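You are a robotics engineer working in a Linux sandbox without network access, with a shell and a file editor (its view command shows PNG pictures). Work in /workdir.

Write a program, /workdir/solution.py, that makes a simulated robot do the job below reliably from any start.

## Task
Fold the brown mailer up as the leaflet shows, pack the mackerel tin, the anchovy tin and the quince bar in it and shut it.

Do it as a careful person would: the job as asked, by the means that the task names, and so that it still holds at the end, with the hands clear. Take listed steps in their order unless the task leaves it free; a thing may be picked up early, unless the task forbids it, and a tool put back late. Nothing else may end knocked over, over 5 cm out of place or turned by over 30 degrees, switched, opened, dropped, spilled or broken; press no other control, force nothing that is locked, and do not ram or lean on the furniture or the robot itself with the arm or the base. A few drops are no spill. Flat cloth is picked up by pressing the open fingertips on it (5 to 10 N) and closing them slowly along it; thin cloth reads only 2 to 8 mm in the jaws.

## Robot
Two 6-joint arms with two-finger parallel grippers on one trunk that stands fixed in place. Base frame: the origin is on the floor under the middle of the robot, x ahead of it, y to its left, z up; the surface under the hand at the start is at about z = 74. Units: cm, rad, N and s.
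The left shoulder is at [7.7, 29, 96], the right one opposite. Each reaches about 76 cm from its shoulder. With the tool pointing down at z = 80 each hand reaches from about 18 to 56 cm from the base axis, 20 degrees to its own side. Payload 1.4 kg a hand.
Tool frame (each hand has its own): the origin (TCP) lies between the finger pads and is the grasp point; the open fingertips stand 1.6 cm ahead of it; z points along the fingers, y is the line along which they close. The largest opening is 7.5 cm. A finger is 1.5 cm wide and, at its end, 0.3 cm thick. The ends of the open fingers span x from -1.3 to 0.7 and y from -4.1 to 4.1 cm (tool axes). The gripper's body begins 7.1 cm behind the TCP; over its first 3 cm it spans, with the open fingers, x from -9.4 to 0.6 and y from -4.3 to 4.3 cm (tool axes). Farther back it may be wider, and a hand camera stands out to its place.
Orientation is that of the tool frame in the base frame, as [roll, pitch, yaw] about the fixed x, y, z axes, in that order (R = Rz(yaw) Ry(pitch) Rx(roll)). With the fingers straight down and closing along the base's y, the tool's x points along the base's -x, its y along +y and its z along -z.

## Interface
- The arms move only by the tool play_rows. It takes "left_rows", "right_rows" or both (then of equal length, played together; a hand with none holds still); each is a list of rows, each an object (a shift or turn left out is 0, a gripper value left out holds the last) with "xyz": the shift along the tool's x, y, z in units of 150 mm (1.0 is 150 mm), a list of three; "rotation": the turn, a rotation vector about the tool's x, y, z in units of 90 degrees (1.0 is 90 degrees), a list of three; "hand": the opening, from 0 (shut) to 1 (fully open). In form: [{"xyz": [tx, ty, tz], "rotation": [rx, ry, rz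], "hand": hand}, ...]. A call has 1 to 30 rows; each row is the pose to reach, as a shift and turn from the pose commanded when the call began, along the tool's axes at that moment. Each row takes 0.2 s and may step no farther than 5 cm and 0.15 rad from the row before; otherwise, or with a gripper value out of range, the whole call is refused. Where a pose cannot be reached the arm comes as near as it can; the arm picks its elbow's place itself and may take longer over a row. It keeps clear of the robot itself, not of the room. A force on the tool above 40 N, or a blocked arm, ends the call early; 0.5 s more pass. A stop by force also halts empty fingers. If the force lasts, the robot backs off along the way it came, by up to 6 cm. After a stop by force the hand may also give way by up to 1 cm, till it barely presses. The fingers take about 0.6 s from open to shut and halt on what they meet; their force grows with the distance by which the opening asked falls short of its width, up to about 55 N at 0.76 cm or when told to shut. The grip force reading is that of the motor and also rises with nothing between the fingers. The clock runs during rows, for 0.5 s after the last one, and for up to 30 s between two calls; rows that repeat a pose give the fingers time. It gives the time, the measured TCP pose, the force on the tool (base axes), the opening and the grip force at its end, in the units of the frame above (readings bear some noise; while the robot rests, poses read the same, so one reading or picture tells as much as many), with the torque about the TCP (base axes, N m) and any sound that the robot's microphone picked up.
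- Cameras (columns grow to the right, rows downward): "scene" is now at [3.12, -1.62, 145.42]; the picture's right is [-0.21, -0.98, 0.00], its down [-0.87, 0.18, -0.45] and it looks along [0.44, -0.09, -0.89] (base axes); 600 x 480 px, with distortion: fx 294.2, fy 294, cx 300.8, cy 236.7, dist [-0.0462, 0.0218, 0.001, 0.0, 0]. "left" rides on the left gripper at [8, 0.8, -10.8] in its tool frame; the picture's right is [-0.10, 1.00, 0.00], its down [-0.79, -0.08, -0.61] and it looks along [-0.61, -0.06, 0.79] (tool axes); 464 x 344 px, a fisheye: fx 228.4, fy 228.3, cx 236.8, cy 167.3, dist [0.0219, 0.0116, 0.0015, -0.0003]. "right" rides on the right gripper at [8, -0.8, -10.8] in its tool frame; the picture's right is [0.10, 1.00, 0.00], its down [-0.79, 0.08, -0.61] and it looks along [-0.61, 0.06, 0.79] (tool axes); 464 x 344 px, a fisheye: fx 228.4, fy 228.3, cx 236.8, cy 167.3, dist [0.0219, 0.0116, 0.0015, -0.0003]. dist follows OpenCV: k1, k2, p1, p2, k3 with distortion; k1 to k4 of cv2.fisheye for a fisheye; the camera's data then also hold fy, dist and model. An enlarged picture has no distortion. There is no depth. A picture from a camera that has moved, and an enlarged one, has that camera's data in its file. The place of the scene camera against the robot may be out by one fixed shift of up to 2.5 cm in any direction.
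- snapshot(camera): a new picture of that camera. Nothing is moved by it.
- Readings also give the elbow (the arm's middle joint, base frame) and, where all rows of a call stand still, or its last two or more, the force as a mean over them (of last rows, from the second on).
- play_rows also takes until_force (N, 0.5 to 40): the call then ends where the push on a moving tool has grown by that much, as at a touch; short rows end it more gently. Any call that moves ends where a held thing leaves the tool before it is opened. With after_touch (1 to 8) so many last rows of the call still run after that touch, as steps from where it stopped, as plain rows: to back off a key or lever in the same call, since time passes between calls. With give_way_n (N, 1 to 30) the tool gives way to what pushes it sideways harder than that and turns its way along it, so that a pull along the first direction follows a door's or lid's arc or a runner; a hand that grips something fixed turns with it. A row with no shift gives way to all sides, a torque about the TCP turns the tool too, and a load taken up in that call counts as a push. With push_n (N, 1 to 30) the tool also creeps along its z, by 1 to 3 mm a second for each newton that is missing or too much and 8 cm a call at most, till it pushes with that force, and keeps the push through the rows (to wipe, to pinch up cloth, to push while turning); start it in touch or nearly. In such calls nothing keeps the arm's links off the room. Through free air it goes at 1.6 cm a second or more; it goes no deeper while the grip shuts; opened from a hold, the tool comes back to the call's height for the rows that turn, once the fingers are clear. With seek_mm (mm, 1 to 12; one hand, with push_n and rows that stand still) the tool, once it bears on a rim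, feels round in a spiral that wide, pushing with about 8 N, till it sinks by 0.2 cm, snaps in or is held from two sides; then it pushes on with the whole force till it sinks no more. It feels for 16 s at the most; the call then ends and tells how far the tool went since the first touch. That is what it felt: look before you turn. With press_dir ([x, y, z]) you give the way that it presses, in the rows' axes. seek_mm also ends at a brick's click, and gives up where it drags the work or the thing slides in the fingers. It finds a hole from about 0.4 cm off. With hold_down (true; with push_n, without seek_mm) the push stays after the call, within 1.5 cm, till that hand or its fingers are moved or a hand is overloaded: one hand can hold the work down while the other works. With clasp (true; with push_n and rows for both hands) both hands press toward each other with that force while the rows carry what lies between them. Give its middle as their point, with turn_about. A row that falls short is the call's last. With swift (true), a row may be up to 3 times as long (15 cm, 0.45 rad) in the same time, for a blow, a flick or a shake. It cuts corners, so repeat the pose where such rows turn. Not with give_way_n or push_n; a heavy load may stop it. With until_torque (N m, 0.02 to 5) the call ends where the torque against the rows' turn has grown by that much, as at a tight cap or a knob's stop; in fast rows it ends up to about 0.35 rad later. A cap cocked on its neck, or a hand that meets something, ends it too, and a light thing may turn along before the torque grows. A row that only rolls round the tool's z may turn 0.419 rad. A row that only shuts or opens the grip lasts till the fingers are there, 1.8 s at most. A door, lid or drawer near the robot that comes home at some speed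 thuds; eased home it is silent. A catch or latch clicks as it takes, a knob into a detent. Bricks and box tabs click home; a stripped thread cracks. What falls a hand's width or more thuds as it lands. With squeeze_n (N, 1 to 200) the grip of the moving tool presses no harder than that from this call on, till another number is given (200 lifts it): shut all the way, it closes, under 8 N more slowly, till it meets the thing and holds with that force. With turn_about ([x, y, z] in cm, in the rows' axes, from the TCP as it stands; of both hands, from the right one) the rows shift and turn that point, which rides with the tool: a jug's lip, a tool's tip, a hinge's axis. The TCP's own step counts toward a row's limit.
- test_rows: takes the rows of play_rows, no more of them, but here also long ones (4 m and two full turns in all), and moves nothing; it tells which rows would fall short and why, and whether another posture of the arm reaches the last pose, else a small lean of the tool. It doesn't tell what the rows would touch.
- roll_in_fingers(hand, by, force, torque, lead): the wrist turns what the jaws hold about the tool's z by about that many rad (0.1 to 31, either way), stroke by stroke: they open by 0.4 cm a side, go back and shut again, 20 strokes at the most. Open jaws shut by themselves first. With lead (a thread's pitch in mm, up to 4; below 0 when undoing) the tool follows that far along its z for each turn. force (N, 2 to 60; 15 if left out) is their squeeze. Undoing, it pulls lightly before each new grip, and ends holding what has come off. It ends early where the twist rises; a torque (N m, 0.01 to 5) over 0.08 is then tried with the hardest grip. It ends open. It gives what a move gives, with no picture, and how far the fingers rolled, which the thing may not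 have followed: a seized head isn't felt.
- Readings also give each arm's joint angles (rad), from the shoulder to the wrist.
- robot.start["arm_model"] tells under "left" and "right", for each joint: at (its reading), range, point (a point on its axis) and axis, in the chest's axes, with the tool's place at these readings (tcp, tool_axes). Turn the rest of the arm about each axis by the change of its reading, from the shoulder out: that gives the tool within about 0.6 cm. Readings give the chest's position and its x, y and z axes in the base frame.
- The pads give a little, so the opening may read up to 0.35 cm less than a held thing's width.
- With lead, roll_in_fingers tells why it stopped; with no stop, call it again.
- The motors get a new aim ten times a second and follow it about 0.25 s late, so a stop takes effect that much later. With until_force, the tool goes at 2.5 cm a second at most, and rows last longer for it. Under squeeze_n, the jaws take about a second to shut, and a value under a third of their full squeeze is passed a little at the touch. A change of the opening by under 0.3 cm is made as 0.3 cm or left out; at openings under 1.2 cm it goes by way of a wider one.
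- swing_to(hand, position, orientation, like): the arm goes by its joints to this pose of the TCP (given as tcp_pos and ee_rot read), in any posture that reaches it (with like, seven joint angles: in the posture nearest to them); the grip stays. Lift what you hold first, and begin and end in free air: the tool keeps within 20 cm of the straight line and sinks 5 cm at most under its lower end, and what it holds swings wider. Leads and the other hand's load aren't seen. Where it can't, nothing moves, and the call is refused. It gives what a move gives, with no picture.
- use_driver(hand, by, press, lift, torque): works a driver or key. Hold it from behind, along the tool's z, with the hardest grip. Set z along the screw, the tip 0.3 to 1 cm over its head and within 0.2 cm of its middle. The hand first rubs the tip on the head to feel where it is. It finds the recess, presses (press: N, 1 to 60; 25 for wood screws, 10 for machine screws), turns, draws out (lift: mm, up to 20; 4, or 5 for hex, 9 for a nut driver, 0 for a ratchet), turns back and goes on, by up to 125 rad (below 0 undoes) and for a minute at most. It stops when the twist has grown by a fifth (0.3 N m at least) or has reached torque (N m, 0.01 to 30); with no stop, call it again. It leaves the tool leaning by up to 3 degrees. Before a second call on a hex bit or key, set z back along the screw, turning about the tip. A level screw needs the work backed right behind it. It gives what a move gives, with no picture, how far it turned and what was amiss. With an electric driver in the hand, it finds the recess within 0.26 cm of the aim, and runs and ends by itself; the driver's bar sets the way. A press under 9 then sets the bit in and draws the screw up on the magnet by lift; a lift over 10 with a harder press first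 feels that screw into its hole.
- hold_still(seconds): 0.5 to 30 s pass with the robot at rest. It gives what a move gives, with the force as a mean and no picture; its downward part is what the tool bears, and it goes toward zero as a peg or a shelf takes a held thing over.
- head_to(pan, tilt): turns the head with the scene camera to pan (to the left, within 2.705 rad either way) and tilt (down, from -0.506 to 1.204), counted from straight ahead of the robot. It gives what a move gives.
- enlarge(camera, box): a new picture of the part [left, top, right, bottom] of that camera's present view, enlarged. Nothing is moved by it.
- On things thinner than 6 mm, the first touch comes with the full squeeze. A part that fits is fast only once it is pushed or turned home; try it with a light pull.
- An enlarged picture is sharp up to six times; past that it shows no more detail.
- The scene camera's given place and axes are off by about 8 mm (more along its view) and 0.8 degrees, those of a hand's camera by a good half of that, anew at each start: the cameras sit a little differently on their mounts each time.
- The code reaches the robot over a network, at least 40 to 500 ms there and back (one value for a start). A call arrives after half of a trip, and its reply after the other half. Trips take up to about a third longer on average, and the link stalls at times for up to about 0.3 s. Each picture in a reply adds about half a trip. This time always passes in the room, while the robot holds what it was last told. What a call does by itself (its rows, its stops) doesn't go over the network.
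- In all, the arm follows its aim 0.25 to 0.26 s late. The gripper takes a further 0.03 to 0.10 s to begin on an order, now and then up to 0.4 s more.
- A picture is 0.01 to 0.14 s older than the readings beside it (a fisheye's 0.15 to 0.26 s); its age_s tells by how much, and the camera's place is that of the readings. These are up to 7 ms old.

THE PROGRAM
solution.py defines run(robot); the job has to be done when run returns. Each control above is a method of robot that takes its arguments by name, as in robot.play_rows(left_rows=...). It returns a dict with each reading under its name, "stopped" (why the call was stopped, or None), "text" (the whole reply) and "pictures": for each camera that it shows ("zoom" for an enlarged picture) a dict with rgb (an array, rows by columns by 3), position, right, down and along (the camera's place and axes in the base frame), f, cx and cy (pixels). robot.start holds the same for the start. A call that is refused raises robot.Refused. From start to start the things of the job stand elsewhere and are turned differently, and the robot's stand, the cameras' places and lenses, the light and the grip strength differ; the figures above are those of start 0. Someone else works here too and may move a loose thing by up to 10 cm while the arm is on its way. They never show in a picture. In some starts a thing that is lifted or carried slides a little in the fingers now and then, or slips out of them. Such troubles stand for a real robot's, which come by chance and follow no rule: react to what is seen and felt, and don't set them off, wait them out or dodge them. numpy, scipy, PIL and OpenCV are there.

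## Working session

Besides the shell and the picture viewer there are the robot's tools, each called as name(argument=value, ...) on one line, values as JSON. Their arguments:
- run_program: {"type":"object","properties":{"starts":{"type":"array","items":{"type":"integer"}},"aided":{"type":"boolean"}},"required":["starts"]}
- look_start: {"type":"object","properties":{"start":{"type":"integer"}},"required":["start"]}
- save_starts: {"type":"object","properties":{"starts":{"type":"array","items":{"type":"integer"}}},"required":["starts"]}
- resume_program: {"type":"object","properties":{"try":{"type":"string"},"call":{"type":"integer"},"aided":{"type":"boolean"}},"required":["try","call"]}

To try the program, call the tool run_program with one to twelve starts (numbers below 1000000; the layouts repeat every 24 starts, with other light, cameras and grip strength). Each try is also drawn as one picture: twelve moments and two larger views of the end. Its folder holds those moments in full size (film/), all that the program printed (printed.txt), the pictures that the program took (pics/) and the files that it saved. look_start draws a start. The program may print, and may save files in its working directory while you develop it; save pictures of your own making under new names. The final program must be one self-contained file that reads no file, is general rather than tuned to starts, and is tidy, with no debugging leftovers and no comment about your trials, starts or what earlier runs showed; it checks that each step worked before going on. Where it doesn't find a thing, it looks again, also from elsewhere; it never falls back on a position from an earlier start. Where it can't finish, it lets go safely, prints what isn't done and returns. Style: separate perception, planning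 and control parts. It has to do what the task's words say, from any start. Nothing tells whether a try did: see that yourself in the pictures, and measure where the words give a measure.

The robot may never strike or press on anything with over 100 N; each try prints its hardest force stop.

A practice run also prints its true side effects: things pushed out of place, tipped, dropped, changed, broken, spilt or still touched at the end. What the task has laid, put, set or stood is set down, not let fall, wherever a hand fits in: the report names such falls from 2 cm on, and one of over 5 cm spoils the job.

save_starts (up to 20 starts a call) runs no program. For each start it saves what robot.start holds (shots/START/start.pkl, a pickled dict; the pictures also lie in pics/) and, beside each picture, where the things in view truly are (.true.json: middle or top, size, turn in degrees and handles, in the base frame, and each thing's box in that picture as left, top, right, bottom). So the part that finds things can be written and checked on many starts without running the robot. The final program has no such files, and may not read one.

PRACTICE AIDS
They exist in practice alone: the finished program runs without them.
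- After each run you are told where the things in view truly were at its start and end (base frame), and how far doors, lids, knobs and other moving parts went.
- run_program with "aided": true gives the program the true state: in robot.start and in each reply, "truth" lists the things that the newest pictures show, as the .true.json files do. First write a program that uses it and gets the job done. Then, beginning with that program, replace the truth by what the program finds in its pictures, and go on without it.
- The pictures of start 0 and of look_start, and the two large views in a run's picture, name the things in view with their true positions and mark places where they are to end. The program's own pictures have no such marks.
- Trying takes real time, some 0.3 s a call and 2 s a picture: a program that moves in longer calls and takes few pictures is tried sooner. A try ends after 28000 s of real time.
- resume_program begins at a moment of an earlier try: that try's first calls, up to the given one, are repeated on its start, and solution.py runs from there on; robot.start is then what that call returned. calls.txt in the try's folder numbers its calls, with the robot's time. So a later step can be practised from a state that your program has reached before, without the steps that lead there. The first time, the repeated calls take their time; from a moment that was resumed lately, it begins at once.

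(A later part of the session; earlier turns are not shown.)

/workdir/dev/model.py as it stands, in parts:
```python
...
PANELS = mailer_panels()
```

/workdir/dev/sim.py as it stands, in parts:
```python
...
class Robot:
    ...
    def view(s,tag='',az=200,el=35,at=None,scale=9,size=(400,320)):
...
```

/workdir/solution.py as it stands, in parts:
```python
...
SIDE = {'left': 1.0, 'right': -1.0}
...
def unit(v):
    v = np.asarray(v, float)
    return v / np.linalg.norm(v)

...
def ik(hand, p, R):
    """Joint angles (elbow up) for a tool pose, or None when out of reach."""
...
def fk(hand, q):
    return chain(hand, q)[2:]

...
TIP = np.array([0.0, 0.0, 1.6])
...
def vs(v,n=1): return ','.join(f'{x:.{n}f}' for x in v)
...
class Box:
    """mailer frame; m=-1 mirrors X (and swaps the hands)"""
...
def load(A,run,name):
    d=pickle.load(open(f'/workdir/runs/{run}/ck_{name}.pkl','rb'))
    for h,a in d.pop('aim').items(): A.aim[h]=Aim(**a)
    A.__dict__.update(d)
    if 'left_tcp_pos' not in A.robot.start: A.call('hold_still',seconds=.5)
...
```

run_program(starts=[23,5,34], aided=true)

```text
start 23: the program ran to its end; ended at 106 s after 112 calls; force stops 0; side effects: none; picture: runs/082_start23/film.png
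truly, at the start (base frame, cm): brown mailer middle [43.9, 2.1, 74.1], turned 170.0 degrees; mackerel tin middle [63.2, 33.2, 75.0], turned 96.0 degrees; brown mailer inside top [43.8, 1.7, 74.3], turned 170.0 degrees; anchovy tin middle [47.4, 36.6, 74.9], turned -20.0 degrees; quince bar middle [51.7, -30.6, 74.9], turned 93.0 degrees; brown mailer right back ear middle [29.5, -4.8, 74.1], turned to 0.0 degrees (shut 90.0, open 0.0); brown mailer right lid wing middle [29.1, -14.6, 74.1], turned to 0.0 degrees (shut 90.0, open 0.0); brown mailer right front ear middle [32.9, 13.7, 74.1], turned to -0.0 degrees (shut 90.0, open 0.0); brown mailer back wall middle [42.2, -7.3, 74.1], turned to -0.0 degrees (shut 90.0, open 0.0); brown mailer lid middle [40.5, -16.5, 74.1], turned to 0.0 degrees (shut 90.0, open 0.0); brown mailer right outer wall middle [30.6, 4.5, 74.1], turned to -0.0 degrees (shut 90.0, open 0.0); brown mailer right wall top middle [27.2, 5.2, 74.1], turned to 0.0 degrees (shut 90.0, open 0.0); brown mailer right inner wall middle [23.8, 5.8, 74.1], turned to 0.0 degrees (shut 90.0, open 0.0); brown mailer front wall middle [45.6, 11.5, 74.1], turned to 0.0 degrees (shut 90.0, open 0.0); brown mailer tuck flap middle [38.8, -25.4, 74.1], turned to -0.0 degrees (shut 90.0, open 0.0); brown mailer left lid wing middle [51.8, -18.7, 74.1], turned to 0.0 degrees (shut 90.0, open 0.0)
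truly, at the end (base frame, cm): brown mailer middle [43.9, 2.1, 74.1], turned 170.0 degrees; mackerel tin middle [63.2, 33.2, 75.0], turned 96.0 degrees; brown mailer inside top [43.8, 1.7, 74.3], turned 170.0 degrees; anchovy tin middle [47.4, 36.6, 74.9], turned -20.0 degrees; quince bar middle [51.7, -30.6, 74.9], turned 93.0 degrees; brown mailer tuck flap middle [38.8, -25.4, 74.1], turned to -0.0 degrees (shut 90.0, open 0.0); brown mailer right lid wing middle [29.1, -14.6, 74.1], turned to 0.0 degrees (shut 90.0, open 0.0); brown mailer lid middle [40.5, -16.5, 74.1], turned to 0.0 degrees (shut 90.0, open 0.0); brown mailer right front ear middle [32.9, 13.7, 74.1], turned to -0.0 degrees (shut 90.0, open 0.0); brown mailer left lid wing middle [51.8, -18.7, 74.1], turned to 0.0 degrees (shut 90.0, open 0.0)
truly, parts that move: brown mailer right back ear turns from 90 (shut) to 0 (open) degrees: 0 at the start, 0 to 0 on the way, 0 at the end; brown mailer right lid wing turns from 90 (shut) to 0 (open) degrees: 0 at the start, 0 to 0 on the way, 0 at the end; brown mailer right front ear turns from 90 (shut) to 0 (open) degrees: -0 at the start, -0 to -0 on the way, -0 at the end; brown mailer back wall turns from 90 (shut) to 0 (open) degrees: -0 at the start, -0 to -0 on the way, -0 at the end; brown mailer lid turns from 90 (shut) to 0 (open) degrees: 0 at the start, 0 to 0 on the way, 0 at the end; brown mailer right outer wall turns from 90 (shut) to 0 (open) degrees: -0 at the start, -0 to -0 on the way, -0 at the end; brown mailer right wall top turns from 90 (shut) to 0 (open) degrees: 0 at the start, 0 to 0 on the way, 0 at the end; brown mailer right inner wall turns from 90 (shut) to 0 (open) degrees: 0 at the start, 0 to 0 on the way, 0 at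 the end

start 5: the program ran to its end; ended at 104 s after 112 calls; force stops 0; side effects: none; picture: runs/082_start5/film.png
truly, at the start (base frame, cm): brown mailer middle [39.7, -11.9, 74.1], turned -98.0 degrees; mackerel tin middle [59.6, 15.2, 75.0], turned -54.0 degrees; brown mailer inside top [40.1, -11.9, 74.3], turned -98.0 degrees; anchovy tin middle [41.6, 21.6, 74.9], turned -57.0 degrees; quince bar middle [48.9, -50.0, 74.9], turned 161.0 degrees; brown mailer left front ear middle [32.2, 2.2, 74.1], turned to -0.0 degrees (shut 90.0, open 0.0); brown mailer left wall top middle [42.1, 4.9, 74.1], turned to 0.0 degrees (shut 90.0, open 0.0); brown mailer left inner wall middle [42.6, 8.3, 74.1], turned to 0.0 degrees (shut 90.0, open 0.0); brown mailer left outer wall middle [41.6, 1.5, 74.1], turned to 0.0 degrees (shut 90.0, open 0.0); brown mailer front wall middle [30.3, -10.6, 74.1], turned to 0.0 degrees (shut 90.0, open 0.0); brown mailer right front ear middle [28.6, -23.3, 74.1], turned to -0.0 degrees (shut 90.0, open 0.0); brown mailer left back ear middle [50.8, -0.4, 74.1], turned to 0.0 degrees (shut 90.0, open 0.0); brown mailer right outer wall middle [37.9, -25.2, 74.1], turned to 0.0 degrees (shut 90.0, open 0.0); brown mailer right wall top middle [37.4, -28.7, 74.1], turned to 0.0 degrees (shut 90.0, open 0.0); brown mailer right inner wall middle [36.9, -32.1, 74.1], turned to 0.0 degrees (shut 90.0, open 0.0); brown mailer back wall middle [49.2, -13.2, 74.1], turned to -0.0 degrees (shut 90.0, open 0.0)
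truly, at the end (base frame, cm): brown mailer middle [39.7, -11.9, 74.1], turned -98.0 degrees; mackerel tin middle [59.6, 15.2, 75.0], turned -54.0 degrees; brown mailer inside top [40.1, -11.9, 74.3], turned -98.0 degrees; anchovy tin middle [41.6, 21.6, 74.9], turned -57.0 degrees; quince bar middle [48.9, -50.0, 74.9], turned 161.0 degrees; brown mailer right inner wall middle [36.9, -32.1, 74.1], turned to 0.0 degrees (shut 90.0, open 0.0); brown mailer right wall top middle [37.4, -28.7, 74.1], turned to 0.0 degrees (shut 90.0, open 0.0); brown mailer right front ear middle [28.6, -23.3, 74.1], turned to -0.0 degrees (shut 90.0, open 0.0); brown mailer right outer wall middle [37.9, -25.2, 74.1], turned to 0.0 degrees (shut 90.0, open 0.0); brown mailer right back ear middle [47.3, -25.9, 74.1], turned to 0.0 degrees (shut 90.0, open 0.0); brown mailer front wall middle [30.3, -10.6, 74.1], turned to 0.0 degrees (shut 90.0, open 0.0); brown mailer right lid wing middle [57.0, -26.0, 74.1], turned to 0.0 degrees (shut 90.0, open 0.0)
truly, parts that move: brown mailer left front ear turns from 90 (shut) to 0 (open) degrees: -0 at the start, -0 to -0 on the way, -0 at the end; brown mailer left wall top turns from 90 (shut) to 0 (open) degrees: 0 at the start, 0 to 0 on the way, 0 at the end; brown mailer left inner wall turns from 90 (shut) to 0 (open) degrees: 0 at the start, 0 to 0 on the way, 0 at the end; brown mailer left outer wall turns from 90 (shut) to 0 (open) degrees: 0 at the start, 0 to 0 on the way, 0 at the end; brown mailer front wall turns from 90 (shut) to 0 (open) degrees: 0 at the start, 0 to 0 on the way, 0 at the end; brown mailer right front ear turns from 90 (shut) to 0 (open) degrees: -0 at the start, -0 to -0 on the way, -0 at the end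; brown mailer left back ear turns from 90 (shut) to 0 (open) degrees: 0 at the start, 0 to 0 on the way, 0 at the end; brown mailer right outer wall turns from 90 (shut) to 0 (open) degrees: 0 at the start, 0 to 0 on the way, 0 at the end

start 34: the program ran to its end; ended at 82 s after 112 calls; force stops 0; side effects: none; picture: runs/082_start34/film.png
truly, at the start (base frame, cm): brown mailer middle [43.8, 6.4, 74.1], turned 172.0 degrees; mackerel tin middle [65.0, 37.3, 75.0], turned -129.0 degrees; brown mailer inside top [43.7, 6.0, 74.3], turned 172.0 degrees; anchovy tin middle [37.8, 29.6, 74.9], turned -65.0 degrees; quince bar middle [43.7, -40.7, 74.9], turned -121.0 degrees; brown mailer right lid wing middle [29.6, -10.8, 74.1], turned to 0.0 degrees (shut 90.0, open 0.0); brown mailer right front ear middle [32.4, 17.6, 74.1], turned to -0.0 degrees (shut 90.0, open 0.0); brown mailer right back ear middle [29.7, -1.1, 74.1], turned to 0.0 degrees (shut 90.0, open 0.0); brown mailer lid middle [41.1, -12.3, 74.1], turned to 0.0 degrees (shut 90.0, open 0.0); brown mailer front wall middle [45.1, 15.8, 74.1], turned to 0.0 degrees (shut 90.0, open 0.0); brown mailer right outer wall middle [30.4, 8.4, 74.1], turned to -0.0 degrees (shut 90.0, open 0.0); brown mailer back wall middle [42.4, -3.0, 74.1], turned to -0.0 degrees (shut 90.0, open 0.0); brown mailer right wall top middle [27.0, 8.9, 74.1], turned to 0.0 degrees (shut 90.0, open 0.0); brown mailer tuck flap middle [39.8, -21.3, 74.1], turned to -0.0 degrees (shut 90.0, open 0.0); brown mailer right inner wall middle [23.6, 9.4, 74.1], turned to 0.0 degrees (shut 90.0, open 0.0); brown mailer left lid wing middle [52.5, -14.1, 74.1], turned to 0.0 degrees (shut 90.0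, open 0.0)
truly, at the end (base frame, cm): brown mailer middle [43.8, 6.4, 74.1], turned 172.0 degrees; mackerel tin middle [65.0, 37.3, 75.0], turned -129.0 degrees; brown mailer inside top [43.7, 6.0, 74.3], turned 172.0 degrees; anchovy tin middle [37.8, 29.6, 74.9], turned -65.0 degrees; quince bar middle [43.7, -40.7, 74.9], turned -121.0 degrees; brown mailer right front ear middle [32.4, 17.6, 74.1], turned to -0.0 degrees (shut 90.0, open 0.0); brown mailer tuck flap middle [39.8, -21.3, 74.1], turned to -0.0 degrees (shut 90.0, open 0.0); brown mailer right lid wing middle [29.6, -10.8, 74.1], turned to 0.0 degrees (shut 90.0, open 0.0); brown mailer front wall middle [45.1, 15.8, 74.1], turned to 0.0 degrees (shut 90.0, open 0.0); brown mailer right inner wall middle [23.6, 9.4, 74.1], turned to 0.0 degrees (shut 90.0, open 0.0); brown mailer right wall top middle [27.0, 8.9, 74.1], turned to 0.0 degrees (shut 90.0, open 0.0); brown mailer lid middle [41.1, -12.3, 74.1], turned to 0.0 degrees (shut 90.0, open 0.0); brown mailer right outer wall middle [30.4, 8.4, 74.1], turned to -0.0 degrees (shut 90.0, open 0.0)
truly, parts that move: brown mailer right lid wing turns from 90 (shut) to 0 (open) degrees: 0 at the start, 0 to 0 on the way, 0 at the end; brown mailer right front ear turns from 90 (shut) to 0 (open) degrees: -0 at the start, -0 to -0 on the way, -0 at the end; brown mailer right back ear turns from 90 (shut) to 0 (open) degrees: 0 at the start, 0 to 0 on the way, 0 at the end; brown mailer lid turns from 90 (shut) to 0 (open) degrees: 0 at the start, 0 to 0 on the way, 0 at the end; brown mailer front wall turns from 90 (shut) to 0 (open) degrees: 0 at the start, 0 to 0 on the way, 0 at the end; brown mailer right outer wall turns from 90 (shut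) to 0 (open) degrees: -0 at the start, -0 to -0 on the way, -0 at the end; brown mailer back wall turns from 90 (shut) to 0 (open) degrees: -0 at the start, -0 to -0 on the way, -0 at the end; brown mailer right wall top turns from 90 (shut) to 0 (open) degrees: 0 at the start, 0 to 0 on the way, 0 at the end
```

```bash
cd /workdir; cat > tmp/c1.py <<'E'
import sys,pickle,cv2; sys.path[:0]=['/workdir']
from solution import *
exec(open('dev/model.py').read())
D=pickle.load(open('runs/082_start23/cal.pkl','rb'))
print({k:(v if k!='rgb' else v.shape) for k,v in D['shots'][0][1].items()}); print(D['shots'][0][2]); print({k:(v if k!='rgb' else v.shape) for k,v in D['zoom'].items()})
def pj(p,P):
    d=(P-p['position'])@np.array([p['right'],p['down'],p['along']]).T; r=np.hypot(d[:,0],d[:,1]); t=np.arctan2(r,d[:,2]); k=p['dist']
    t=t*(1+k[0]*t**2+k[1]*t**4+k[2]*t**6+k[3]*t**8); return d[:,:2]*(t/r)[:,None]*[p['f'],p['fy']]+[p['cx'],p['cy']]
t=D['truth']['brown mailer']; B=Box(None,pose=(*t['centre'][:2],t['yaw'])); F=[]
for i in (1,8,15,24,30,40,50):
    h,p,r,_=D['shots'][i]; im=p['rgb'].copy()
    for n,(_,_,_,o) in PANELS.items():
        P=np.array([B.P(*(np.array(a)*(1-t)+np.array(b)*t),.3) for a,b in zip(o,o[1:]+o[:1]) for t in np.linspace(0,1,8)])
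        cv2.polylines(im,[(pj(p,P)*16).astype(np.int32)],True,(0,255,0),1,cv2.LINE_AA,4)
    F.append(im)
F.append(cv2.resize(D['zoom']['rgb'],(464,344)))
cv2.imwrite('tmp/m.png',np.vstack([np.hstack(F[:4]),np.hstack(F[4:])])[...,::-1])
E
python3 tmp/c1.py
```

```text
{'position': array([42.09, 11.82, 91.61]), 'right': array([ 0.21, -0.73,  0.65]), 'down': array([-0.96, -0.03,  0.28]), 'along': array([-0.18, -0.69, -0.7 ]), 'f': 228.4, 'cx': 236.8, 'cy': 167.3, 'fy': 228.3, 'dist': array([ 0.02,  0.01,  0.  , -0.  ]), 'model': 'fisheye', 'age_s': 0.173, 'rgb': (344, 464, 3)}
{'left_tcp_pos': [39.86, 2.59, 82.12], 'left_ee_rot': [2.396, -0.147, 0.542], 'left_force': [0.6, 0.7, 0.6], 'left_ft_torque': [-0.08, 0.01, 0.03], 'left_grip_width': 7.49, 'left_grasp_force': 0.0, 'left_joint angles': [0.744, 0.405, 0.0, 2.414, -0.429, 1.484, -1.878], 'left_elbow': [15.1, 21.59, 120.3], 'chest position': [0.01, 0.01, 96.0], 'chest axes': [[1.0, 0.0, 0.0], [0.0, 1.0, 0.0], [0.0, 0.0, 1.0]]}
{'position': array([  4.17,   1.  , 146.24]), 'right': array([ 0.11, -0.99,  0.  ]), 'down': array([-0.84, -0.1 , -0.54]), 'along': array([ 0.53,  0.06, -0.84]), 'f': 666.5, 'cx': 200.5, 'cy': 178.8, 'age_s': 0.034, 'rgb': (479, 600, 3)}
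```

View /workdir/tmp/m.png

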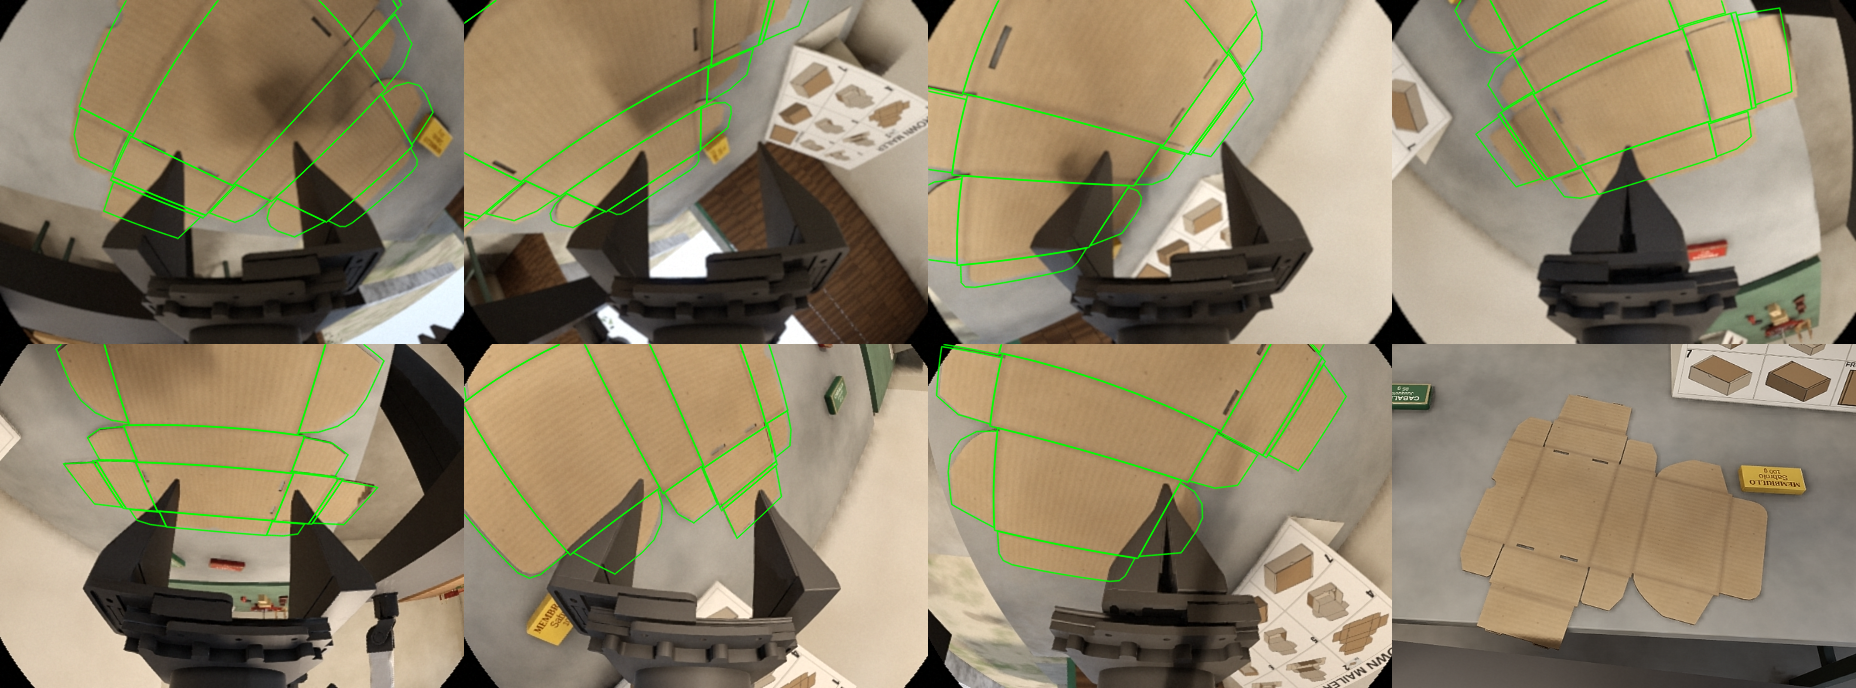

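```bash
cd /workdir; cat > dev/view.py <<'E'
import cv2
from scipy.ndimage import gaussian_filter1d
from scipy.optimize import least_squares


class View:
    """A picture together with the camera that took it."""

    def __init__(self, picture):
        self.rgb = np.asarray(picture['rgb'])
        self.position = np.array(picture['position'], float)
        self.axes = np.array([picture['right'], picture['down'], picture['along']], float)
        self.focal = np.array([picture['f'], picture.get('fy', picture['f'])], float)
        self.centre = np.array([picture['cx'], picture['cy']], float)
        self.fisheye = picture.get('model') == 'fisheye'
        self.dist = np.array(picture.get('dist', np.zeros(5)), float)
        r, g, b = np.log(cv2.GaussianBlur(self.rgb.astype(np.float32), (0, 0), 0.6) + 8).transpose(2, 0, 1)
        self.tones = np.dstack([(r + g + b) / 3, r - b, g - (r + b) / 2])

    def pixels(self, points, place=None):
        position, axes = place or (self.position, self.axes)
        d = (np.asarray(points, float) - position) @ axes.T
        k = self.dist
        if self.fisheye:
            r = np.hypot(d[..., :1], d[..., 1:2]) + 1e-9
            t = np.arctan2(r, d[..., 2:])
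            flat = d[..., :2] / r * t * (1 + k[0] * t ** 2 + k[1] * t ** 4 + k[2] * t ** 6 + k[3] * t ** 8)
        else:
            flat = d[..., :2] / np.maximum(d[..., 2:], 1e-3)
            r2 = (flat ** 2).sum(-1, keepdims=True)
            flat = flat * (1 + k[0] * r2 + k[1] * r2 ** 2)
        return flat * self.focal + self.centre

    def shows(self, pixels, border=4):
        size = np.array(self.rgb.shape[1::-1])
        inside = ((pixels > border) & (pixels < size - 1 - border)).all(-1)
        return inside & (np.linalg.norm(pixels - size / 2, axis=-1) < 0.52 * size[0]) if self.fisheye else inside

    def sample(self, pixels):
        flat = pixels.reshape(len(pixels), -1, 2).astype(np.float32)
        tones = cv2.remap(self.tones, flat, None, cv2.INTER_LINEAR, borderMode=cv2.BORDER_REPLICATE)
        return tones.reshape(*pixels.shape[:-1], 3)
E
cat > tmp/c2.py <<'E'
import sys,pickle,cv2; sys.path[:0]=['/workdir']
from solution import *
exec(open('dev/model.py').read()); exec(open('dev/view.py').read())
def outline(step=.6):
    P=[];T=[]
    polys=[np.array(p[3],np.float32) for p in PANELS.values()]
    for o in polys:
        for a,b in zip(o,np.roll(o,-1,0)):
            n=max(1,int(np.linalg.norm(b-a)/step)); t=unit(b-a)
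            for k in (np.arange(n)+.5)/n:
                p=a+(b-a)*k; q=p+.8*np.array([t[1],-t[0]])
                if all(cv2.pointPolygonTest(w,(float(q[0]),float(q[1])),True)<-.2 for w in polys): P.append([*p,.2]); T.append([*t,0])
    return np.array(P),np.array(T)
P0,T0=outline()
def match(v,place,P,T,rad):
    px=v.pixels(P,place); t=v.pixels(P+.05*T,place)-px; t/=np.linalg.norm(t,axis=1,keepdims=True); n=np.c_[-t[:,1],t[:,0]]
    s=np.arange(-rad-4,rad+4.1,.5); S=v.sample(px[:,None,None]+s[None,:,None,None]*n[:,None,None]+np.array([-1.5,0,1.5])[None,None,:,None]*t[:,None,None]).mean(2)
    g=-gaussian_filter1d(S[...,1],2,axis=1,order=1)*5; dark=gaussian_filter1d((S[...,0]<4.4)*1.,3,axis=1)>.1
    g=g*~dark; k=(g*np.exp(-.5*(s/rad)**2))[:,8:-8].argmax(1)+8; i=np.arange(len(k)); a,b,c=g[i,k-1],g[i,k],g[i,k+1]
    off=s[k]+.5*np.clip(.5*(a-c)/(a-2*b+c-1e-9),-1,1); ok=v.shows(px)&(b>.12)
    return ok,px+off[:,None]*n,n
def tool(r,h): return np.array(r[h+'_tcp_pos']),Rot.from_euler('xyz',r[h+'_ee_rot']).as_matrix()
for run in sys.argv[1:]:
    D=pickle.load(open(f'runs/{run}/cal.pkl','rb')); t=D['truth']['brown mailer']; B=Box(None,pose=(*t['centre'][:2],t['yaw'])); P=P0@B.R.T+B.c; T=T0@B.R.T; out=[]
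    for h,p,r,_ in D['shots']:
        v=View(p); tp,tR=tool(r,h); tip=tp+tR@TIP
        def place(x): Q=Rot.from_rotvec(np.radians(x[3:])).as_matrix(); return tip+x[:3]+Q@(v.position-tip),v.axes@Q.T
        x=np.zeros(6)
        for rad in (22,14,8,4,3):
            ok,q,n=match(v,place(x),P,T,rad)
            f=lambda x:np.r_[((v.pixels(P[ok],place(x))-q[ok])*n[ok]).sum(1),x/[1,1,1,4,4,4]*rad/5]
            s=least_squares(f,x,loss='cauchy',f_scale=rad/5); x=s.x
        e=abs(s.fun[:-6]); good=np.flatnonzero(ok)[e<2]; out.append((h,p,r,P0[good],q[good],n[good]))
        if run==sys.argv[1] and len(out)%2: print(h[0],vs(np.delete(r[h+'_joint angles'],2)),'|',vs(x[:3],2),'|',vs(x[3:]),'| tool',vs(tR.T@x[3:]),len(good),f'{np.median(e):.2f}')
    pickle.dump((B.pose,out),open(f'tmp/{run}.pkl','wb'))
E
python3 tmp/c2.py 082_start23 082_start5 082_start34
```

```text
l 0.7,0.4,2.4,-0.4,1.5,-1.9 | -0.23,-0.00,1.34 | -0.6,-3.2,-0.6 | tool -2.2,1.6,1.8 140 0.20
l 0.7,0.7,1.5,0.8,1.5,-1.5 | -0.01,-0.39,0.53 | -1.1,-2.6,-1.4 | tool -2.7,0.6,1.6 119 0.18
l 0.7,0.6,1.3,1.2,1.5,-1.3 | 0.07,-0.38,0.31 | -1.1,-2.6,-1.4 | tool -2.7,-0.1,1.5 176 0.16
l 1.1,0.2,2.1,0.2,2.0,-1.1 | -0.51,-0.30,0.87 | -0.8,-1.9,-1.1 | tool -2.1,-0.5,0.8 138 0.18
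l 0.7,0.6,1.9,-0.1,1.3,-1.1 | -0.23,0.36,0.84 | -0.3,-3.3,-0.4 | tool -2.5,-0.3,2.2 105 0.18
l 0.7,0.6,1.4,1.0,1.5,-0.7 | -0.03,-0.05,0.11 | -1.1,-2.6,-1.1 | tool -2.2,-1.6,1.4 156 0.15
l 0.5,0.9,1.2,1.0,1.5,-0.5 | -0.24,-0.07,0.17 | -1.0,-2.6,-1.5 | tool -1.4,-2.2,1.8 146 0.21
l 0.5,0.7,1.4,0.9,1.6,-0.3 | -0.42,0.08,0.23 | -0.7,-2.7,-0.9 | tool -1.2,-2.5,1.0 163 0.23
l 0.5,0.4,2.0,0.4,0.9,-0.0 | -0.32,0.11,0.14 | -0.8,-3.6,-1.3 | tool -0.6,-1.8,3.4 141 0.21
l 0.5,0.4,1.7,1.0,1.5,0.3 | -0.44,-0.21,0.20 | -1.1,-2.4,-1.2 | tool 0.5,-2.6,1.3 196 0.26
l 0.6,0.1,2.2,0.2,1.7,0.7 | -1.07,-0.27,0.59 | -0.4,-2.6,-0.8 | tool 1.3,-2.2,1.1 159 0.17
l 0.2,0.7,1.3,1.2,1.0,0.9 | -0.72,0.09,0.23 | -0.9,-3.8,-1.0 | tool 2.4,-1.5,2.9 142 0.20
l 0.6,0.7,1.1,1.3,1.5,1.7 | -0.51,-0.81,0.43 | -1.3,-2.5,-1.2 | tool 2.8,0.1,1.3 147 0.23
r 0.4,0.6,1.7,0.6,1.5,-1.4 | 0.01,-0.06,0.25 | 0.7,0.3,0.6 | tool -0.3,-0.9,-0.4 152 0.35
r 0.5,0.1,2.5,-0.3,1.3,-1.2 | -0.08,-0.13,0.03 | 0.1,0.5,0.8 | tool -0.8,-0.6,-0.2 126 0.21
r 0.4,0.3,2.0,0.6,1.3,-0.9 | -0.03,-0.12,0.12 | 0.5,0.4,0.2 | tool -0.5,-0.4,0.1 161 0.29
r 0.5,0.3,2.1,0.3,1.1,-0.7 | -0.09,-0.22,0.07 | 0.4,0.6,0.7 | tool -1.0,-0.2,-0.1 135 0.25
r 0.5,0.3,2.2,0.1,1.7,-0.5 | -0.09,0.07,-0.04 | 0.8,0.4,0.5 | tool -0.9,-0.5,-0.0 131 0.16
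r 0.5,0.6,1.6,0.9,1.5,0.2 | -0.27,0.03,0.22 | 0.5,0.0,-0.2 | tool -0.5,-0.1,0.2 154 0.18
r 0.6,0.5,1.7,0.7,1.4,0.4 | -0.21,-0.11,0.08 | 0.5,0.2,0.2 | tool -0.5,0.2,-0.1 120 0.22
r 0.1,0.7,1.5,0.8,0.9,0.8 | -0.01,-0.21,0.44 | 0.4,-0.1,-0.3 | tool -0.5,0.0,0.2 106 0.18
r 0.4,0.5,2.0,0.0,1.2,1.0 | -0.43,-0.15,0.18 | 0.4,0.1,0.6 | tool -0.4,0.6,-0.2 102 0.19
r 0.4,0.6,1.7,0.6,1.5,1.2 | -0.12,-0.05,0.22 | 0.6,0.1,0.2 | tool -0.4,0.5,-0.1 120 0.22
r 0.5,0.7,1.6,0.7,1.5,1.2 | -0.19,-0.12,0.13 | 0.4,0.1,0.2 | tool -0.3,0.4,-0.1 125 0.17
r 0.5,0.6,1.4,1.2,1.6,1.7 | 0.03,0.03,0.19 | 0.4,0.1,-0.2 | tool -0.0,0.4,0.2 161 0.23
r 0.4,0.6,1.7,0.7,1.6,1.8 | -0.03,0.06,0.16 | 0.7,0.4,0.1 | tool 0.3,0.7,0.1 118 0.25
```

```bash
cd /workdir; cat > tmp/c3.py <<'E'
import sys,pickle,cv2; sys.path[:0]=['/workdir']
from solution import *
exec(open('dev/model.py').read()); exec(open('dev/view.py').read())
def tool(r,h): return np.array(r[h+'_tcp_pos']),Rot.from_euler('xyz',r[h+'_ee_rot']).as_matrix()
for run in sys.argv[1:]:
  pose,out=pickle.load(open(f'tmp/{run}.pkl','rb')); B=Box(None,pose=pose)
  for hand in SIDE:
    S=[]
    for h,p,r,P,q,n in out:
        if h==hand and len(P)>70: v=View(p); tp,tR=tool(r,h); S.append((v,ik(h,tp,tR),tR.T@(v.position-tp),v.axes@tR,P,q,n))
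    def true(x,j):
        sag=np.array([0,x[12]*math.sin(j[1])+x[13]*math.sin(j[1]+j[2]-.24),x[14]*math.sin(j[1]+j[2]-.24),x[15]*math.sin(j[1]+j[2]+j[3]),x[16]*math.cos(j[4]),0])
        p,R=fk(hand,j+np.radians(x[:6]+sag)); return p+x[17:20],R
    def place(x,s,d=np.zeros(6)):
        p,R=true(x,s[1]); tip=p+R@TIP+d[:3]; R=Rot.from_rotvec(np.radians(d[3:])).as_matrix()@R
        return tip+R@(s[2]-TIP+x[6:9]),s[3]@(R@Rot.from_rotvec(np.radians(x[9:12])).as_matrix()).T
    res=lambda x,s,d=np.zeros(6):((s[0].pixels(s[4]@B.R.T+B.c,place(x,s,d))-s[5])*s[6]).sum(1)
    for name,sg,sh in(('offs',1e-3,1e-3),('+shift',1e-3,1),('+sag',2,1e-3)):
        sig=np.r_[[4]*6,[.5]*3,[.5]*3,[sg]*5,[sh]*3]
        o=least_squares(lambda x:np.concatenate([res(x,s) for s in S]+[x/sig]),np.zeros(20),loss='soft_l1',x_scale=sig); x=o.x
        d=np.array([least_squares(lambda d:res(x,s,d),np.zeros(6),loss='soft_l1').x for s in S])
        print(run[4:],hand[0],name,'q',vs(x[:6]),'cam',vs(x[6:9],2),vs(x[9:12]),vs(x[12:17]) if sg>1 else '',vs(x[17:],2) if sh>.5 else '',f'px {np.median(abs(o.fun)):.2f} rest',vs(np.percentile(abs(d),90,axis=0),2))
E
python3 tmp/c3.py 082_start23 082_start5 082_start34
```

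```text
start23 l offs q 0.1,-0.3,0.7,-2.7,-0.0,-1.2 cam 0.42,0.04,-0.41 -0.0,0.1,0.3   px 0.76 rest 0.44,0.20,0.14,0.32,0.72,0.55
start23 l +shift q -0.5,0.4,0.6,-3.3,0.1,-2.0 cam 0.43,-0.04,-0.31 -0.0,0.1,-0.0  -1.12,-0.29,0.53 px 0.58 rest 0.28,0.17,0.12,0.41,0.47,0.34
start23 l +sag q 0.5,0.4,-0.3,-3.9,0.1,-1.1 cam 0.33,0.05,-0.58 -0.0,0.2,0.0 1.2,-2.6,3.3,0.7,-0.2  px 0.65 rest 0.39,0.26,0.12,0.48,0.82,0.62
start23 r offs q -0.4,0.2,-0.2,0.2,-0.8,-0.3 cam 0.13,-0.10,-0.24 -0.3,-0.1,-0.1   px 0.54 rest 0.20,0.20,0.15,0.41,0.39,0.41
start23 r +shift q 0.0,0.4,0.2,-0.3,-0.9,0.1 cam 0.16,-0.08,-0.23 -0.2,-0.1,-0.1  0.34,-0.35,0.22 px 0.49 rest 0.27,0.26,0.17,0.44,0.47,0.34
start23 r +sag q -0.3,0.4,-1.4,-0.2,-0.7,-0.3 cam 0.15,-0.11,-0.29 -0.2,-0.1,-0.1 -0.0,-0.1,1.5,1.0,-0.2  px 0.50 rest 0.16,0.19,0.17,0.43,0.33,0.41
start5 l offs q 0.9,0.1,-0.1,-4.0,2.2,-0.3 cam -0.06,-0.22,0.16 -0.2,-0.0,-0.0   px 0.63 rest 0.37,0.39,0.23,0.67,0.39,0.51
start5 l +shift q 0.4,0.9,-0.4,-4.4,2.4,-0.9 cam 0.01,-0.11,0.19 0.1,-0.1,-0.3  -1.73,-0.42,0.45 px 0.53 rest 0.26,0.22,0.18,0.34,0.39,0.26
start5 l +sag q 1.5,2.2,-1.1,-6.0,2.1,-0.1 cam -0.26,-0.27,0.11 -0.3,0.1,-0.3 1.5,-5.8,5.7,0.1,0.4  px 0.68 rest 0.48,0.65,0.36,1.02,0.50,0.72
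start5 r offs q -0.5,0.1,0.9,3.9,-0.3,-1.2 cam -0.53,0.50,1.49 0.2,0.3,0.3   px 0.66 rest 0.16,0.19,0.21,0.39,0.35,0.41
start5 r +shift q -0.1,-0.9,1.3,4.5,-0.4,-0.7 cam -0.55,0.38,1.35 0.2,0.3,0.1  2.26,-0.25,-0.57 px 0.52 rest 0.14,0.24,0.16,0.55,0.31,0.36
start5 r +sag q -0.9,2.2,-2.8,4.9,0.0,-1.5 cam -0.62,0.43,1.80 0.2,0.5,0.3 -1.2,-0.2,0.8,1.3,-0.1  px 0.82 rest 0.21,0.40,0.16,0.67,0.50,0.68
start34 l offs q -0.9,1.4,-1.2,1.6,-0.9,-2.2 cam -0.42,-0.62,-0.29 -0.1,-0.5,0.3   px 1.04 rest 0.35,0.38,0.27,0.54,0.69,0.59
start34 l +shift q -0.9,0.5,-0.3,1.9,-0.8,-2.4 cam -0.37,-0.44,-0.41 0.1,-0.6,0.2  0.76,-0.40,-0.35 px 0.73 rest 0.39,0.30,0.19,0.45,0.79,0.58
start34 l +sag q -0.9,0.4,-1.3,2.5,-0.8,-2.3 cam -0.37,-0.44,0.40 0.1,-0.5,0.4 0.1,0.6,-0.8,1.7,0.5  px 0.75 rest 0.29,0.31,0.18,0.48,0.51,0.51
start34 r offs q 0.5,0.6,-0.4,-0.6,1.4,0.4 cam 0.94,-0.33,-1.31 -0.1,0.1,-0.2   px 0.72 rest 0.32,0.36,0.23,0.54,0.69,0.37
start34 r +shift q 0.7,0.7,-0.3,-0.9,1.4,0.6 cam 0.96,-0.30,-1.28 -0.1,0.1,-0.2  0.09,-0.14,0.15 px 0.71 rest 0.32,0.39,0.22,0.56,0.73,0.40
start34 r +sag q 0.6,0.5,-1.2,-0.9,1.4,0.4 cam 0.91,-0.31,-1.20 -0.1,0.1,-0.2 0.1,-0.4,1.3,0.7,0.3  px 0.70 rest 0.24,0.33,0.22,0.56,0.62,0.41
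```

```bash
cd /workdir; python3 - <<'E'
s=open('tmp/c3.py').read()
a=s.index('    def true'); b=s.index('    def place')
s=s[:a]+'''    def true(x,j):
        R=fk(hand,j+np.radians(x[:6]))[1]; p=fk(hand,j+np.radians(x[:6]+x[12:18]))[0]; return p+x[18:21],Rot.from_rotvec(np.radians(x[21:24])).as_matrix()@R
'''+s[b:]
a=s.index("    for name,sg")
s=s[:a]+'''    for name,sg,sh in(('split',4,1e-3),('+shift',4,1)):
        sig=np.r_[[4]*6,[.5]*3,[.5]*3,[sg]*6,[sh]*6]
        o=least_squares(lambda x:np.concatenate([res(x,s) for s in S]+[x/sig*3]),np.zeros(24),loss='soft_l1',x_scale=sig); x=o.x
        d=np.array([least_squares(lambda d:res(x,s,d),np.zeros(6),loss='soft_l1').x for s in S])
        print(run[4:],hand[0],name,'q',vs(x[:6]),'p',vs(x[:6]+x[12:18]),'cam',vs(x[6:9],2),vs(x[9:12]),vs(x[18:],1) if sh>.5 else '',f'px {np.median(abs(o.fun)):.2f} rest',vs(np.percentile(abs(d),90,axis=0),2))
'''
open('tmp/c3.py','w').write(s)
E
python3 tmp/c3.py 082_start23 082_start5 082_start34
```

```text
start23 l split q 0.2,-0.7,-0.1,-1.8,0.4,-1.3 p 0.4,-0.4,1.0,-1.9,-0.9,-1.5 cam 0.45,0.24,-0.58 0.2,0.1,0.1  px 0.83 rest 0.35,0.27,0.31,0.38,0.49,0.48
start23 l +shift q -0.3,0.1,-0.1,-2.0,-0.5,-1.5 p -0.3,0.7,0.2,-2.7,0.1,-2.0 cam 0.41,0.02,-0.37 -0.0,0.2,0.0 -1.1,-0.2,0.6,0.3,-0.9,0.0 px 0.48 rest 0.16,0.18,0.14,0.25,0.25,0.33
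start23 r split q -0.1,0.2,-0.1,0.2,-0.8,-0.1 p -0.6,0.3,-0.3,0.4,-1.1,-0.3 cam 0.14,-0.07,-0.23 -0.2,-0.1,0.0  px 0.55 rest 0.20,0.21,0.17,0.39,0.37,0.31
start23 r +shift q 0.1,0.4,0.1,0.0,-1.3,0.3 p 0.2,0.6,0.1,-0.1,-1.1,-0.1 cam 0.12,-0.08,-0.29 -0.2,-0.1,0.0 0.4,-0.4,0.3,-0.4,-0.6,0.0 px 0.39 rest 0.21,0.21,0.16,0.34,0.37,0.26
start5 l split q 1.3,-1.4,-0.8,-2.4,3.1,0.1 p 1.7,-0.5,0.7,-1.8,0.8,102.2 cam 5.19,4.70,0.32 0.6,0.0,0.0  px 0.81 rest 0.36,0.47,0.47,0.71,0.38,0.58
start5 l +shift q 0.3,0.1,-0.7,-3.1,2.0,-0.4 p 0.5,1.0,-0.7,-3.7,2.1,-0.6 cam -0.02,0.05,0.20 0.1,-0.1,-0.0 -1.7,-0.4,0.5,0.4,-0.7,-0.0 px 0.45 rest 0.17,0.21,0.21,0.30,0.23,0.32
start5 r split q 0.8,1.8,-0.5,3.3,-0.3,0.4 p -3.0,2.3,-2.3,4.0,-3.2,3.6 cam -0.33,0.15,1.77 0.6,0.0,0.0  px 1.37 rest 0.27,0.70,0.68,0.91,0.70,0.41
start5 r +shift q 0.0,0.1,0.9,4.3,-0.8,-0.3 p -0.1,-0.5,1.0,4.9,-0.5,2.0 cam -0.63,0.16,1.27 0.2,0.4,-0.0 2.2,-0.2,-0.5,-0.3,-0.8,0.0 px 0.49 rest 0.14,0.16,0.17,0.32,0.31,0.39
start34 l split q -1.3,1.0,-0.3,1.1,-0.8,-2.8 p -0.9,1.4,-1.2,1.5,-0.7,-2.4 cam -0.42,-0.65,-0.25 -0.1,-0.4,0.1  px 1.06 rest 0.40,0.39,0.28,0.47,0.66,0.65
start34 l +shift q -0.7,0.4,-0.1,1.3,-1.3,-2.3 p -0.8,0.8,-0.2,2.5,-0.7,-3.0 cam -0.39,-0.43,-0.39 0.2,-0.6,0.1 0.9,-0.5,-0.1,0.8,0.0,0.0 px 0.71 rest 0.33,0.28,0.14,0.37,0.61,0.60
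start34 r split q 0.8,0.2,-0.5,-0.2,1.7,0.5 p 0.3,0.8,-0.7,-0.2,0.6,0.4 cam 0.89,-0.33,-1.29 -0.2,0.2,0.0  px 0.66 rest 0.26,0.30,0.25,0.50,0.59,0.42
start34 r +shift q 0.9,0.4,-0.4,-0.4,0.9,0.9 p 0.4,1.1,-0.5,-0.5,0.6,1.5 cam 0.89,-0.39,-1.31 -0.1,0.1,-0.0 0.1,-0.0,0.2,-0.6,-0.7,0.1 px 0.60 rest 0.27,0.29,0.20,0.48,0.46,0.36
```

```bash
cd /workdir
cat tmp/lay.py; python3 tmp/lay.py
```

```text
import sys,pickle,json; sys.path[:0]=['/workdir/dev']
from sim import *
ims=[]
for n in range(24):
    L={}
    for cam in('scene','left','right'):
        d=json.load(open(f'/workdir/shots/{n}/pics/000_{cam}.true.json'))
        for t in (d if isinstance(d,list) else d['things']):
            if t['name'] in ITEMS or t['name']=='brown mailer': L[t['name']]=(*t['centre'][:2],t['yaw'])
    print(n,' '.join(f"{k[0]}:{v[0]:.0f},{v[1]:.0f},{v[2]:.0f}"+(f"(d{math.hypot(v[0]-6,abs(v[1])-30):.0f})" if k in ITEMS else '') for k,v in sorted(L.items(),key=lambda k:'bmaq'.index(k[0][0]))))
    p=pickle.load(open(f'/workdir/shots/{n}/start.pkl','rb'))['pictures']['scene']; k=2.0
    Y,X=np.meshgrid(75-np.arange(300)/k,100-np.arange(180)/k); P=np.stack([X,Y,X*0+74],-1)-p['position']
    z=P@p['along']; a,b=P@p['right']/z,P@p['down']/z; r2=a*a+b*b; g=1+p['dist'][0]*r2+p['dist'][1]*r2*r2
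    im=cv2.remap(p['rgb'],(p['f']*a*g+p['cx']).astype('f4'),(p['f']*b*g+p['cy']).astype('f4'),1)
    x,y,yaw=L['brown mailer']; R=rot([0,0,1],math.radians(yaw))[:2,:2]
    for nm,pn in PANELS.items():
        o=np.array(pn[3])@R.T+[x,y]; cv2.polylines(im,[np.stack([(75-o[:,1])*k,(100-o[:,0])*k],1).astype(np.int32)],True,(255,255,0) if nm=='front' else (120,60,0))
    cv2.putText(im,str(n),(3,14),0,.5,(255,0,0),2); ims.append(im)
cv2.imwrite('/workdir/tmp/m.png',np.vstack([np.hstack(ims[i:i+6]) for i in range(0,24,6)])[...,::-1])
0 b:42,2,-140 m:50,32,-24(d44) a:36,24,-176(d31) q:38,-49,59(d37)
1 b:55,-10,62 m:49,32,-111(d43) a:51,19,150(d46) q:40,-64,80(d48)
2 b:46,16,-152 m:62,40,116(d57) a:47,51,-124(d46) q:44,-32,-51(d38)
3 b:43,-7,-1 m:51,42,24(d46) a:37,34,171(d31) q:49,-32,-57(d43)
4 b:41,2,-90 m:31,48,-151(d31) a:63,26,11(d57) q:46,-37,110(d40)
5 b:40,-12,-98 m:60,15,-54(d56) a:42,22,-57(d37) q:49,-50,161(d47)
6 b:38,3,-98 m:33,40,178(d28) a:62,25,-158(d57) q:32,-33,-61(d27)
7 b:43,3,-58 m:55,35,-45(d49) a:30,49,98(d30) q:42,-28,-51(d36)
8 b:44,6,-47 m:53,53,-80(d52) a:66,40,6(d61) q:58,-36,4(d53)
9 b:51,-1,128 m:74,9,-155(d71) a:47,28,113(d41) q:53,-44,29(d49)
10 b:44,6,172 m:65,37,-129(d59) a:38,30,-65(d32) q:44,-41,-121(d39)
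11 b:48,3,-147 m:50,32,148(d44) a:64,36,128(d58) q:40,-20,61(d35)
12 b:50,-9,9 m:61,25,82(d55) a:38,38,178(d32) q:40,-42,-79(d36)
13 b:49,5,-173 m:52,34,-98(d46) a:30,42,-60(d27) q:38,-33,41(d32)
14 b:40,8,-51 m:51,43,-78(d47) a:36,39,57(d31) q:42,-27,-54(d36)
15 b:40,6,-94 m:36,42,137(d32) a:53,39,-65(d48) q:60,-16,51(d55)
16 b:46,-7,74 m:65,44,-81(d61) a:45,28,-33(d39) q:47,-37,-74(d41)
17 b:39,-6,-131 m:69,30,-154(d63) a:37,20,46(d33) q:51,-40,-132(d46)
18 b:39,2,-79 m:62,30,-73(d56) a:45,39,-103(d40) q:35,-30,-10(d29)
19 b:41,-3,-115 m:36,35,35(d31) a:54,23,-69(d49) q:52,-42,-101(d47)
20 b:38,6,-111 m:41,43,139(d38) a:31,32,-8(d25) q:54,-20,-65(d49)
21 b:39,13,-90 m:55,34,148(d49) a:42,45,-150(d39) q:55,-18,168(d50)
22 b:35,9,-97 m:57,32,109(d51) a:45,50,-91(d44) q:38,-35,-4(d33)
23 b:44,2,170 m:63,33,96(d57) a:47,37,-20(d42) q:52,-31,93(d46)
```

View /workdir/tmp/m.png

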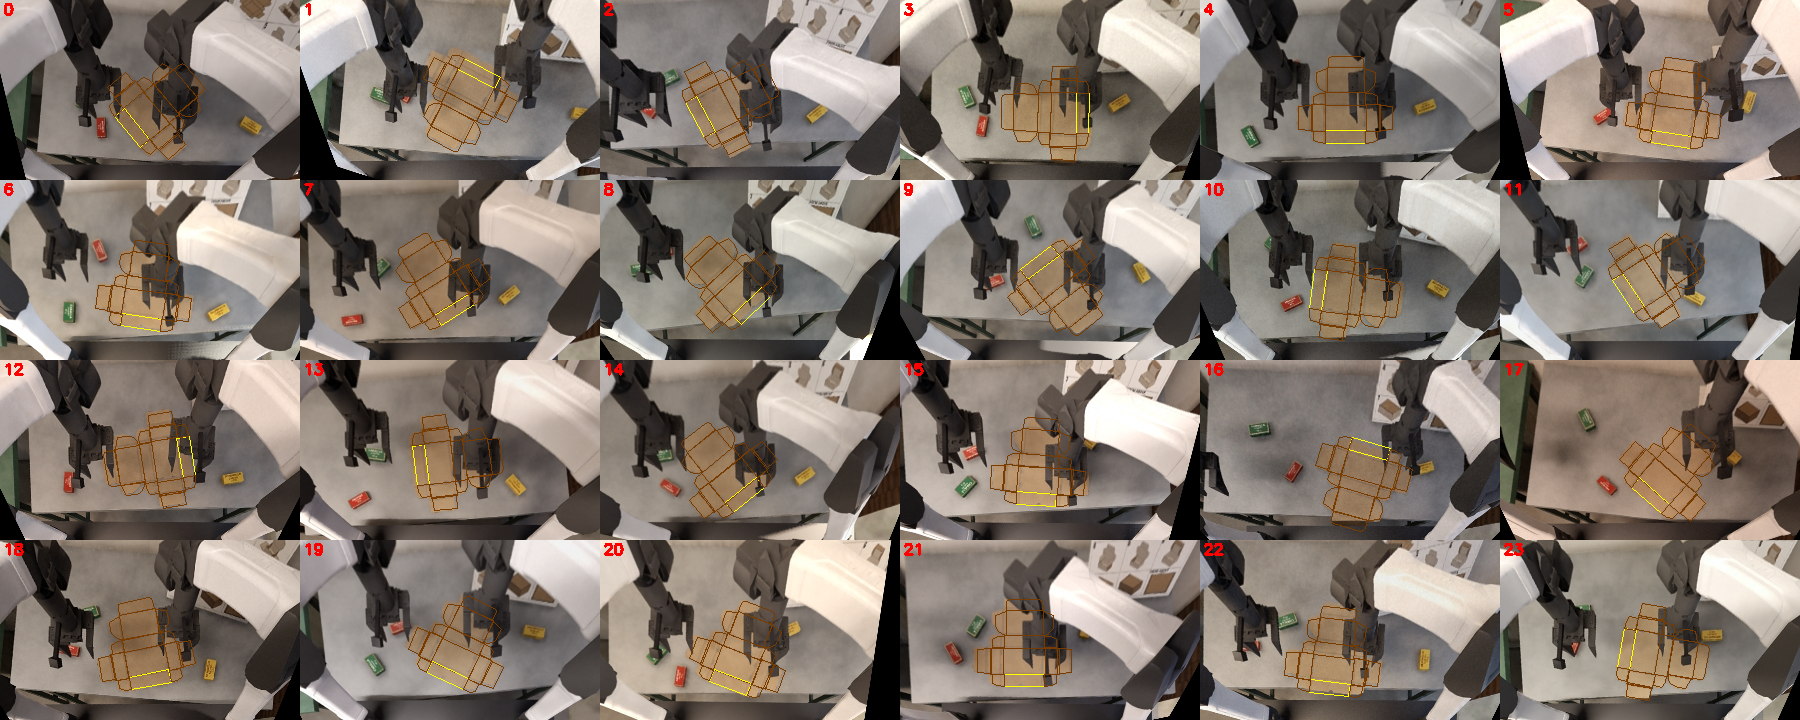

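```bash
cd /workdir; cat > tmp/c4.py <<'E'
import sys,pickle,cv2; sys.path[:0]=['/workdir']
from solution import *
exec(open('dev/model.py').read()); exec(open('dev/view.py').read())
pose,out=pickle.load(open('tmp/082_start23.pkl','rb')); B=Box(None,pose=pose); k=30
Y,X=np.meshgrid(np.arange(-14*k,32*k)/k,25-np.arange(27*k)/k); S=0; W=0
for h,p,r,P,q,n in out:
    if len(P)<120: continue
    v=View(p)
    def place(x): return v.position+x[:3],v.axes@Rot.from_rotvec(np.radians(x[3:])).as_matrix().T
    x=least_squares(lambda x:((v.pixels(P@B.R.T+B.c,place(x))-q)*n).sum(1),np.zeros(6)).x
    for m in (1,-1):
        G=np.stack([m*X,Y,X*0+.3],-1)@B.R.T+B.c; px=v.pixels(G,place(x)).astype('f4'); im=cv2.remap(v.rgb,px,None,1).astype('f4')
        w=(np.linalg.norm(G-v.position,axis=-1)**-3*(v.position[2]-74))**4*v.shows(px)*cv2.erode((im.mean(-1)>90).astype('u1')|(px[...,1]<130),np.ones((15,15))); S=S+im*w[...,None]; W=W+w
im=(S/W[...,None]).astype('u1')
for n,pn in PANELS.items():
    o=np.array(pn[3]); cv2.polylines(im,[(np.c_[(o[:,1]+14)*k,(25-o[:,0])*k]*16).astype('i4')],True,(0,0,255),1,cv2.LINE_AA,4)
cv2.imwrite('tmp/m.png',im[...,::-1])
E
python3 tmp/c4.py
```

```text
(no output)
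```

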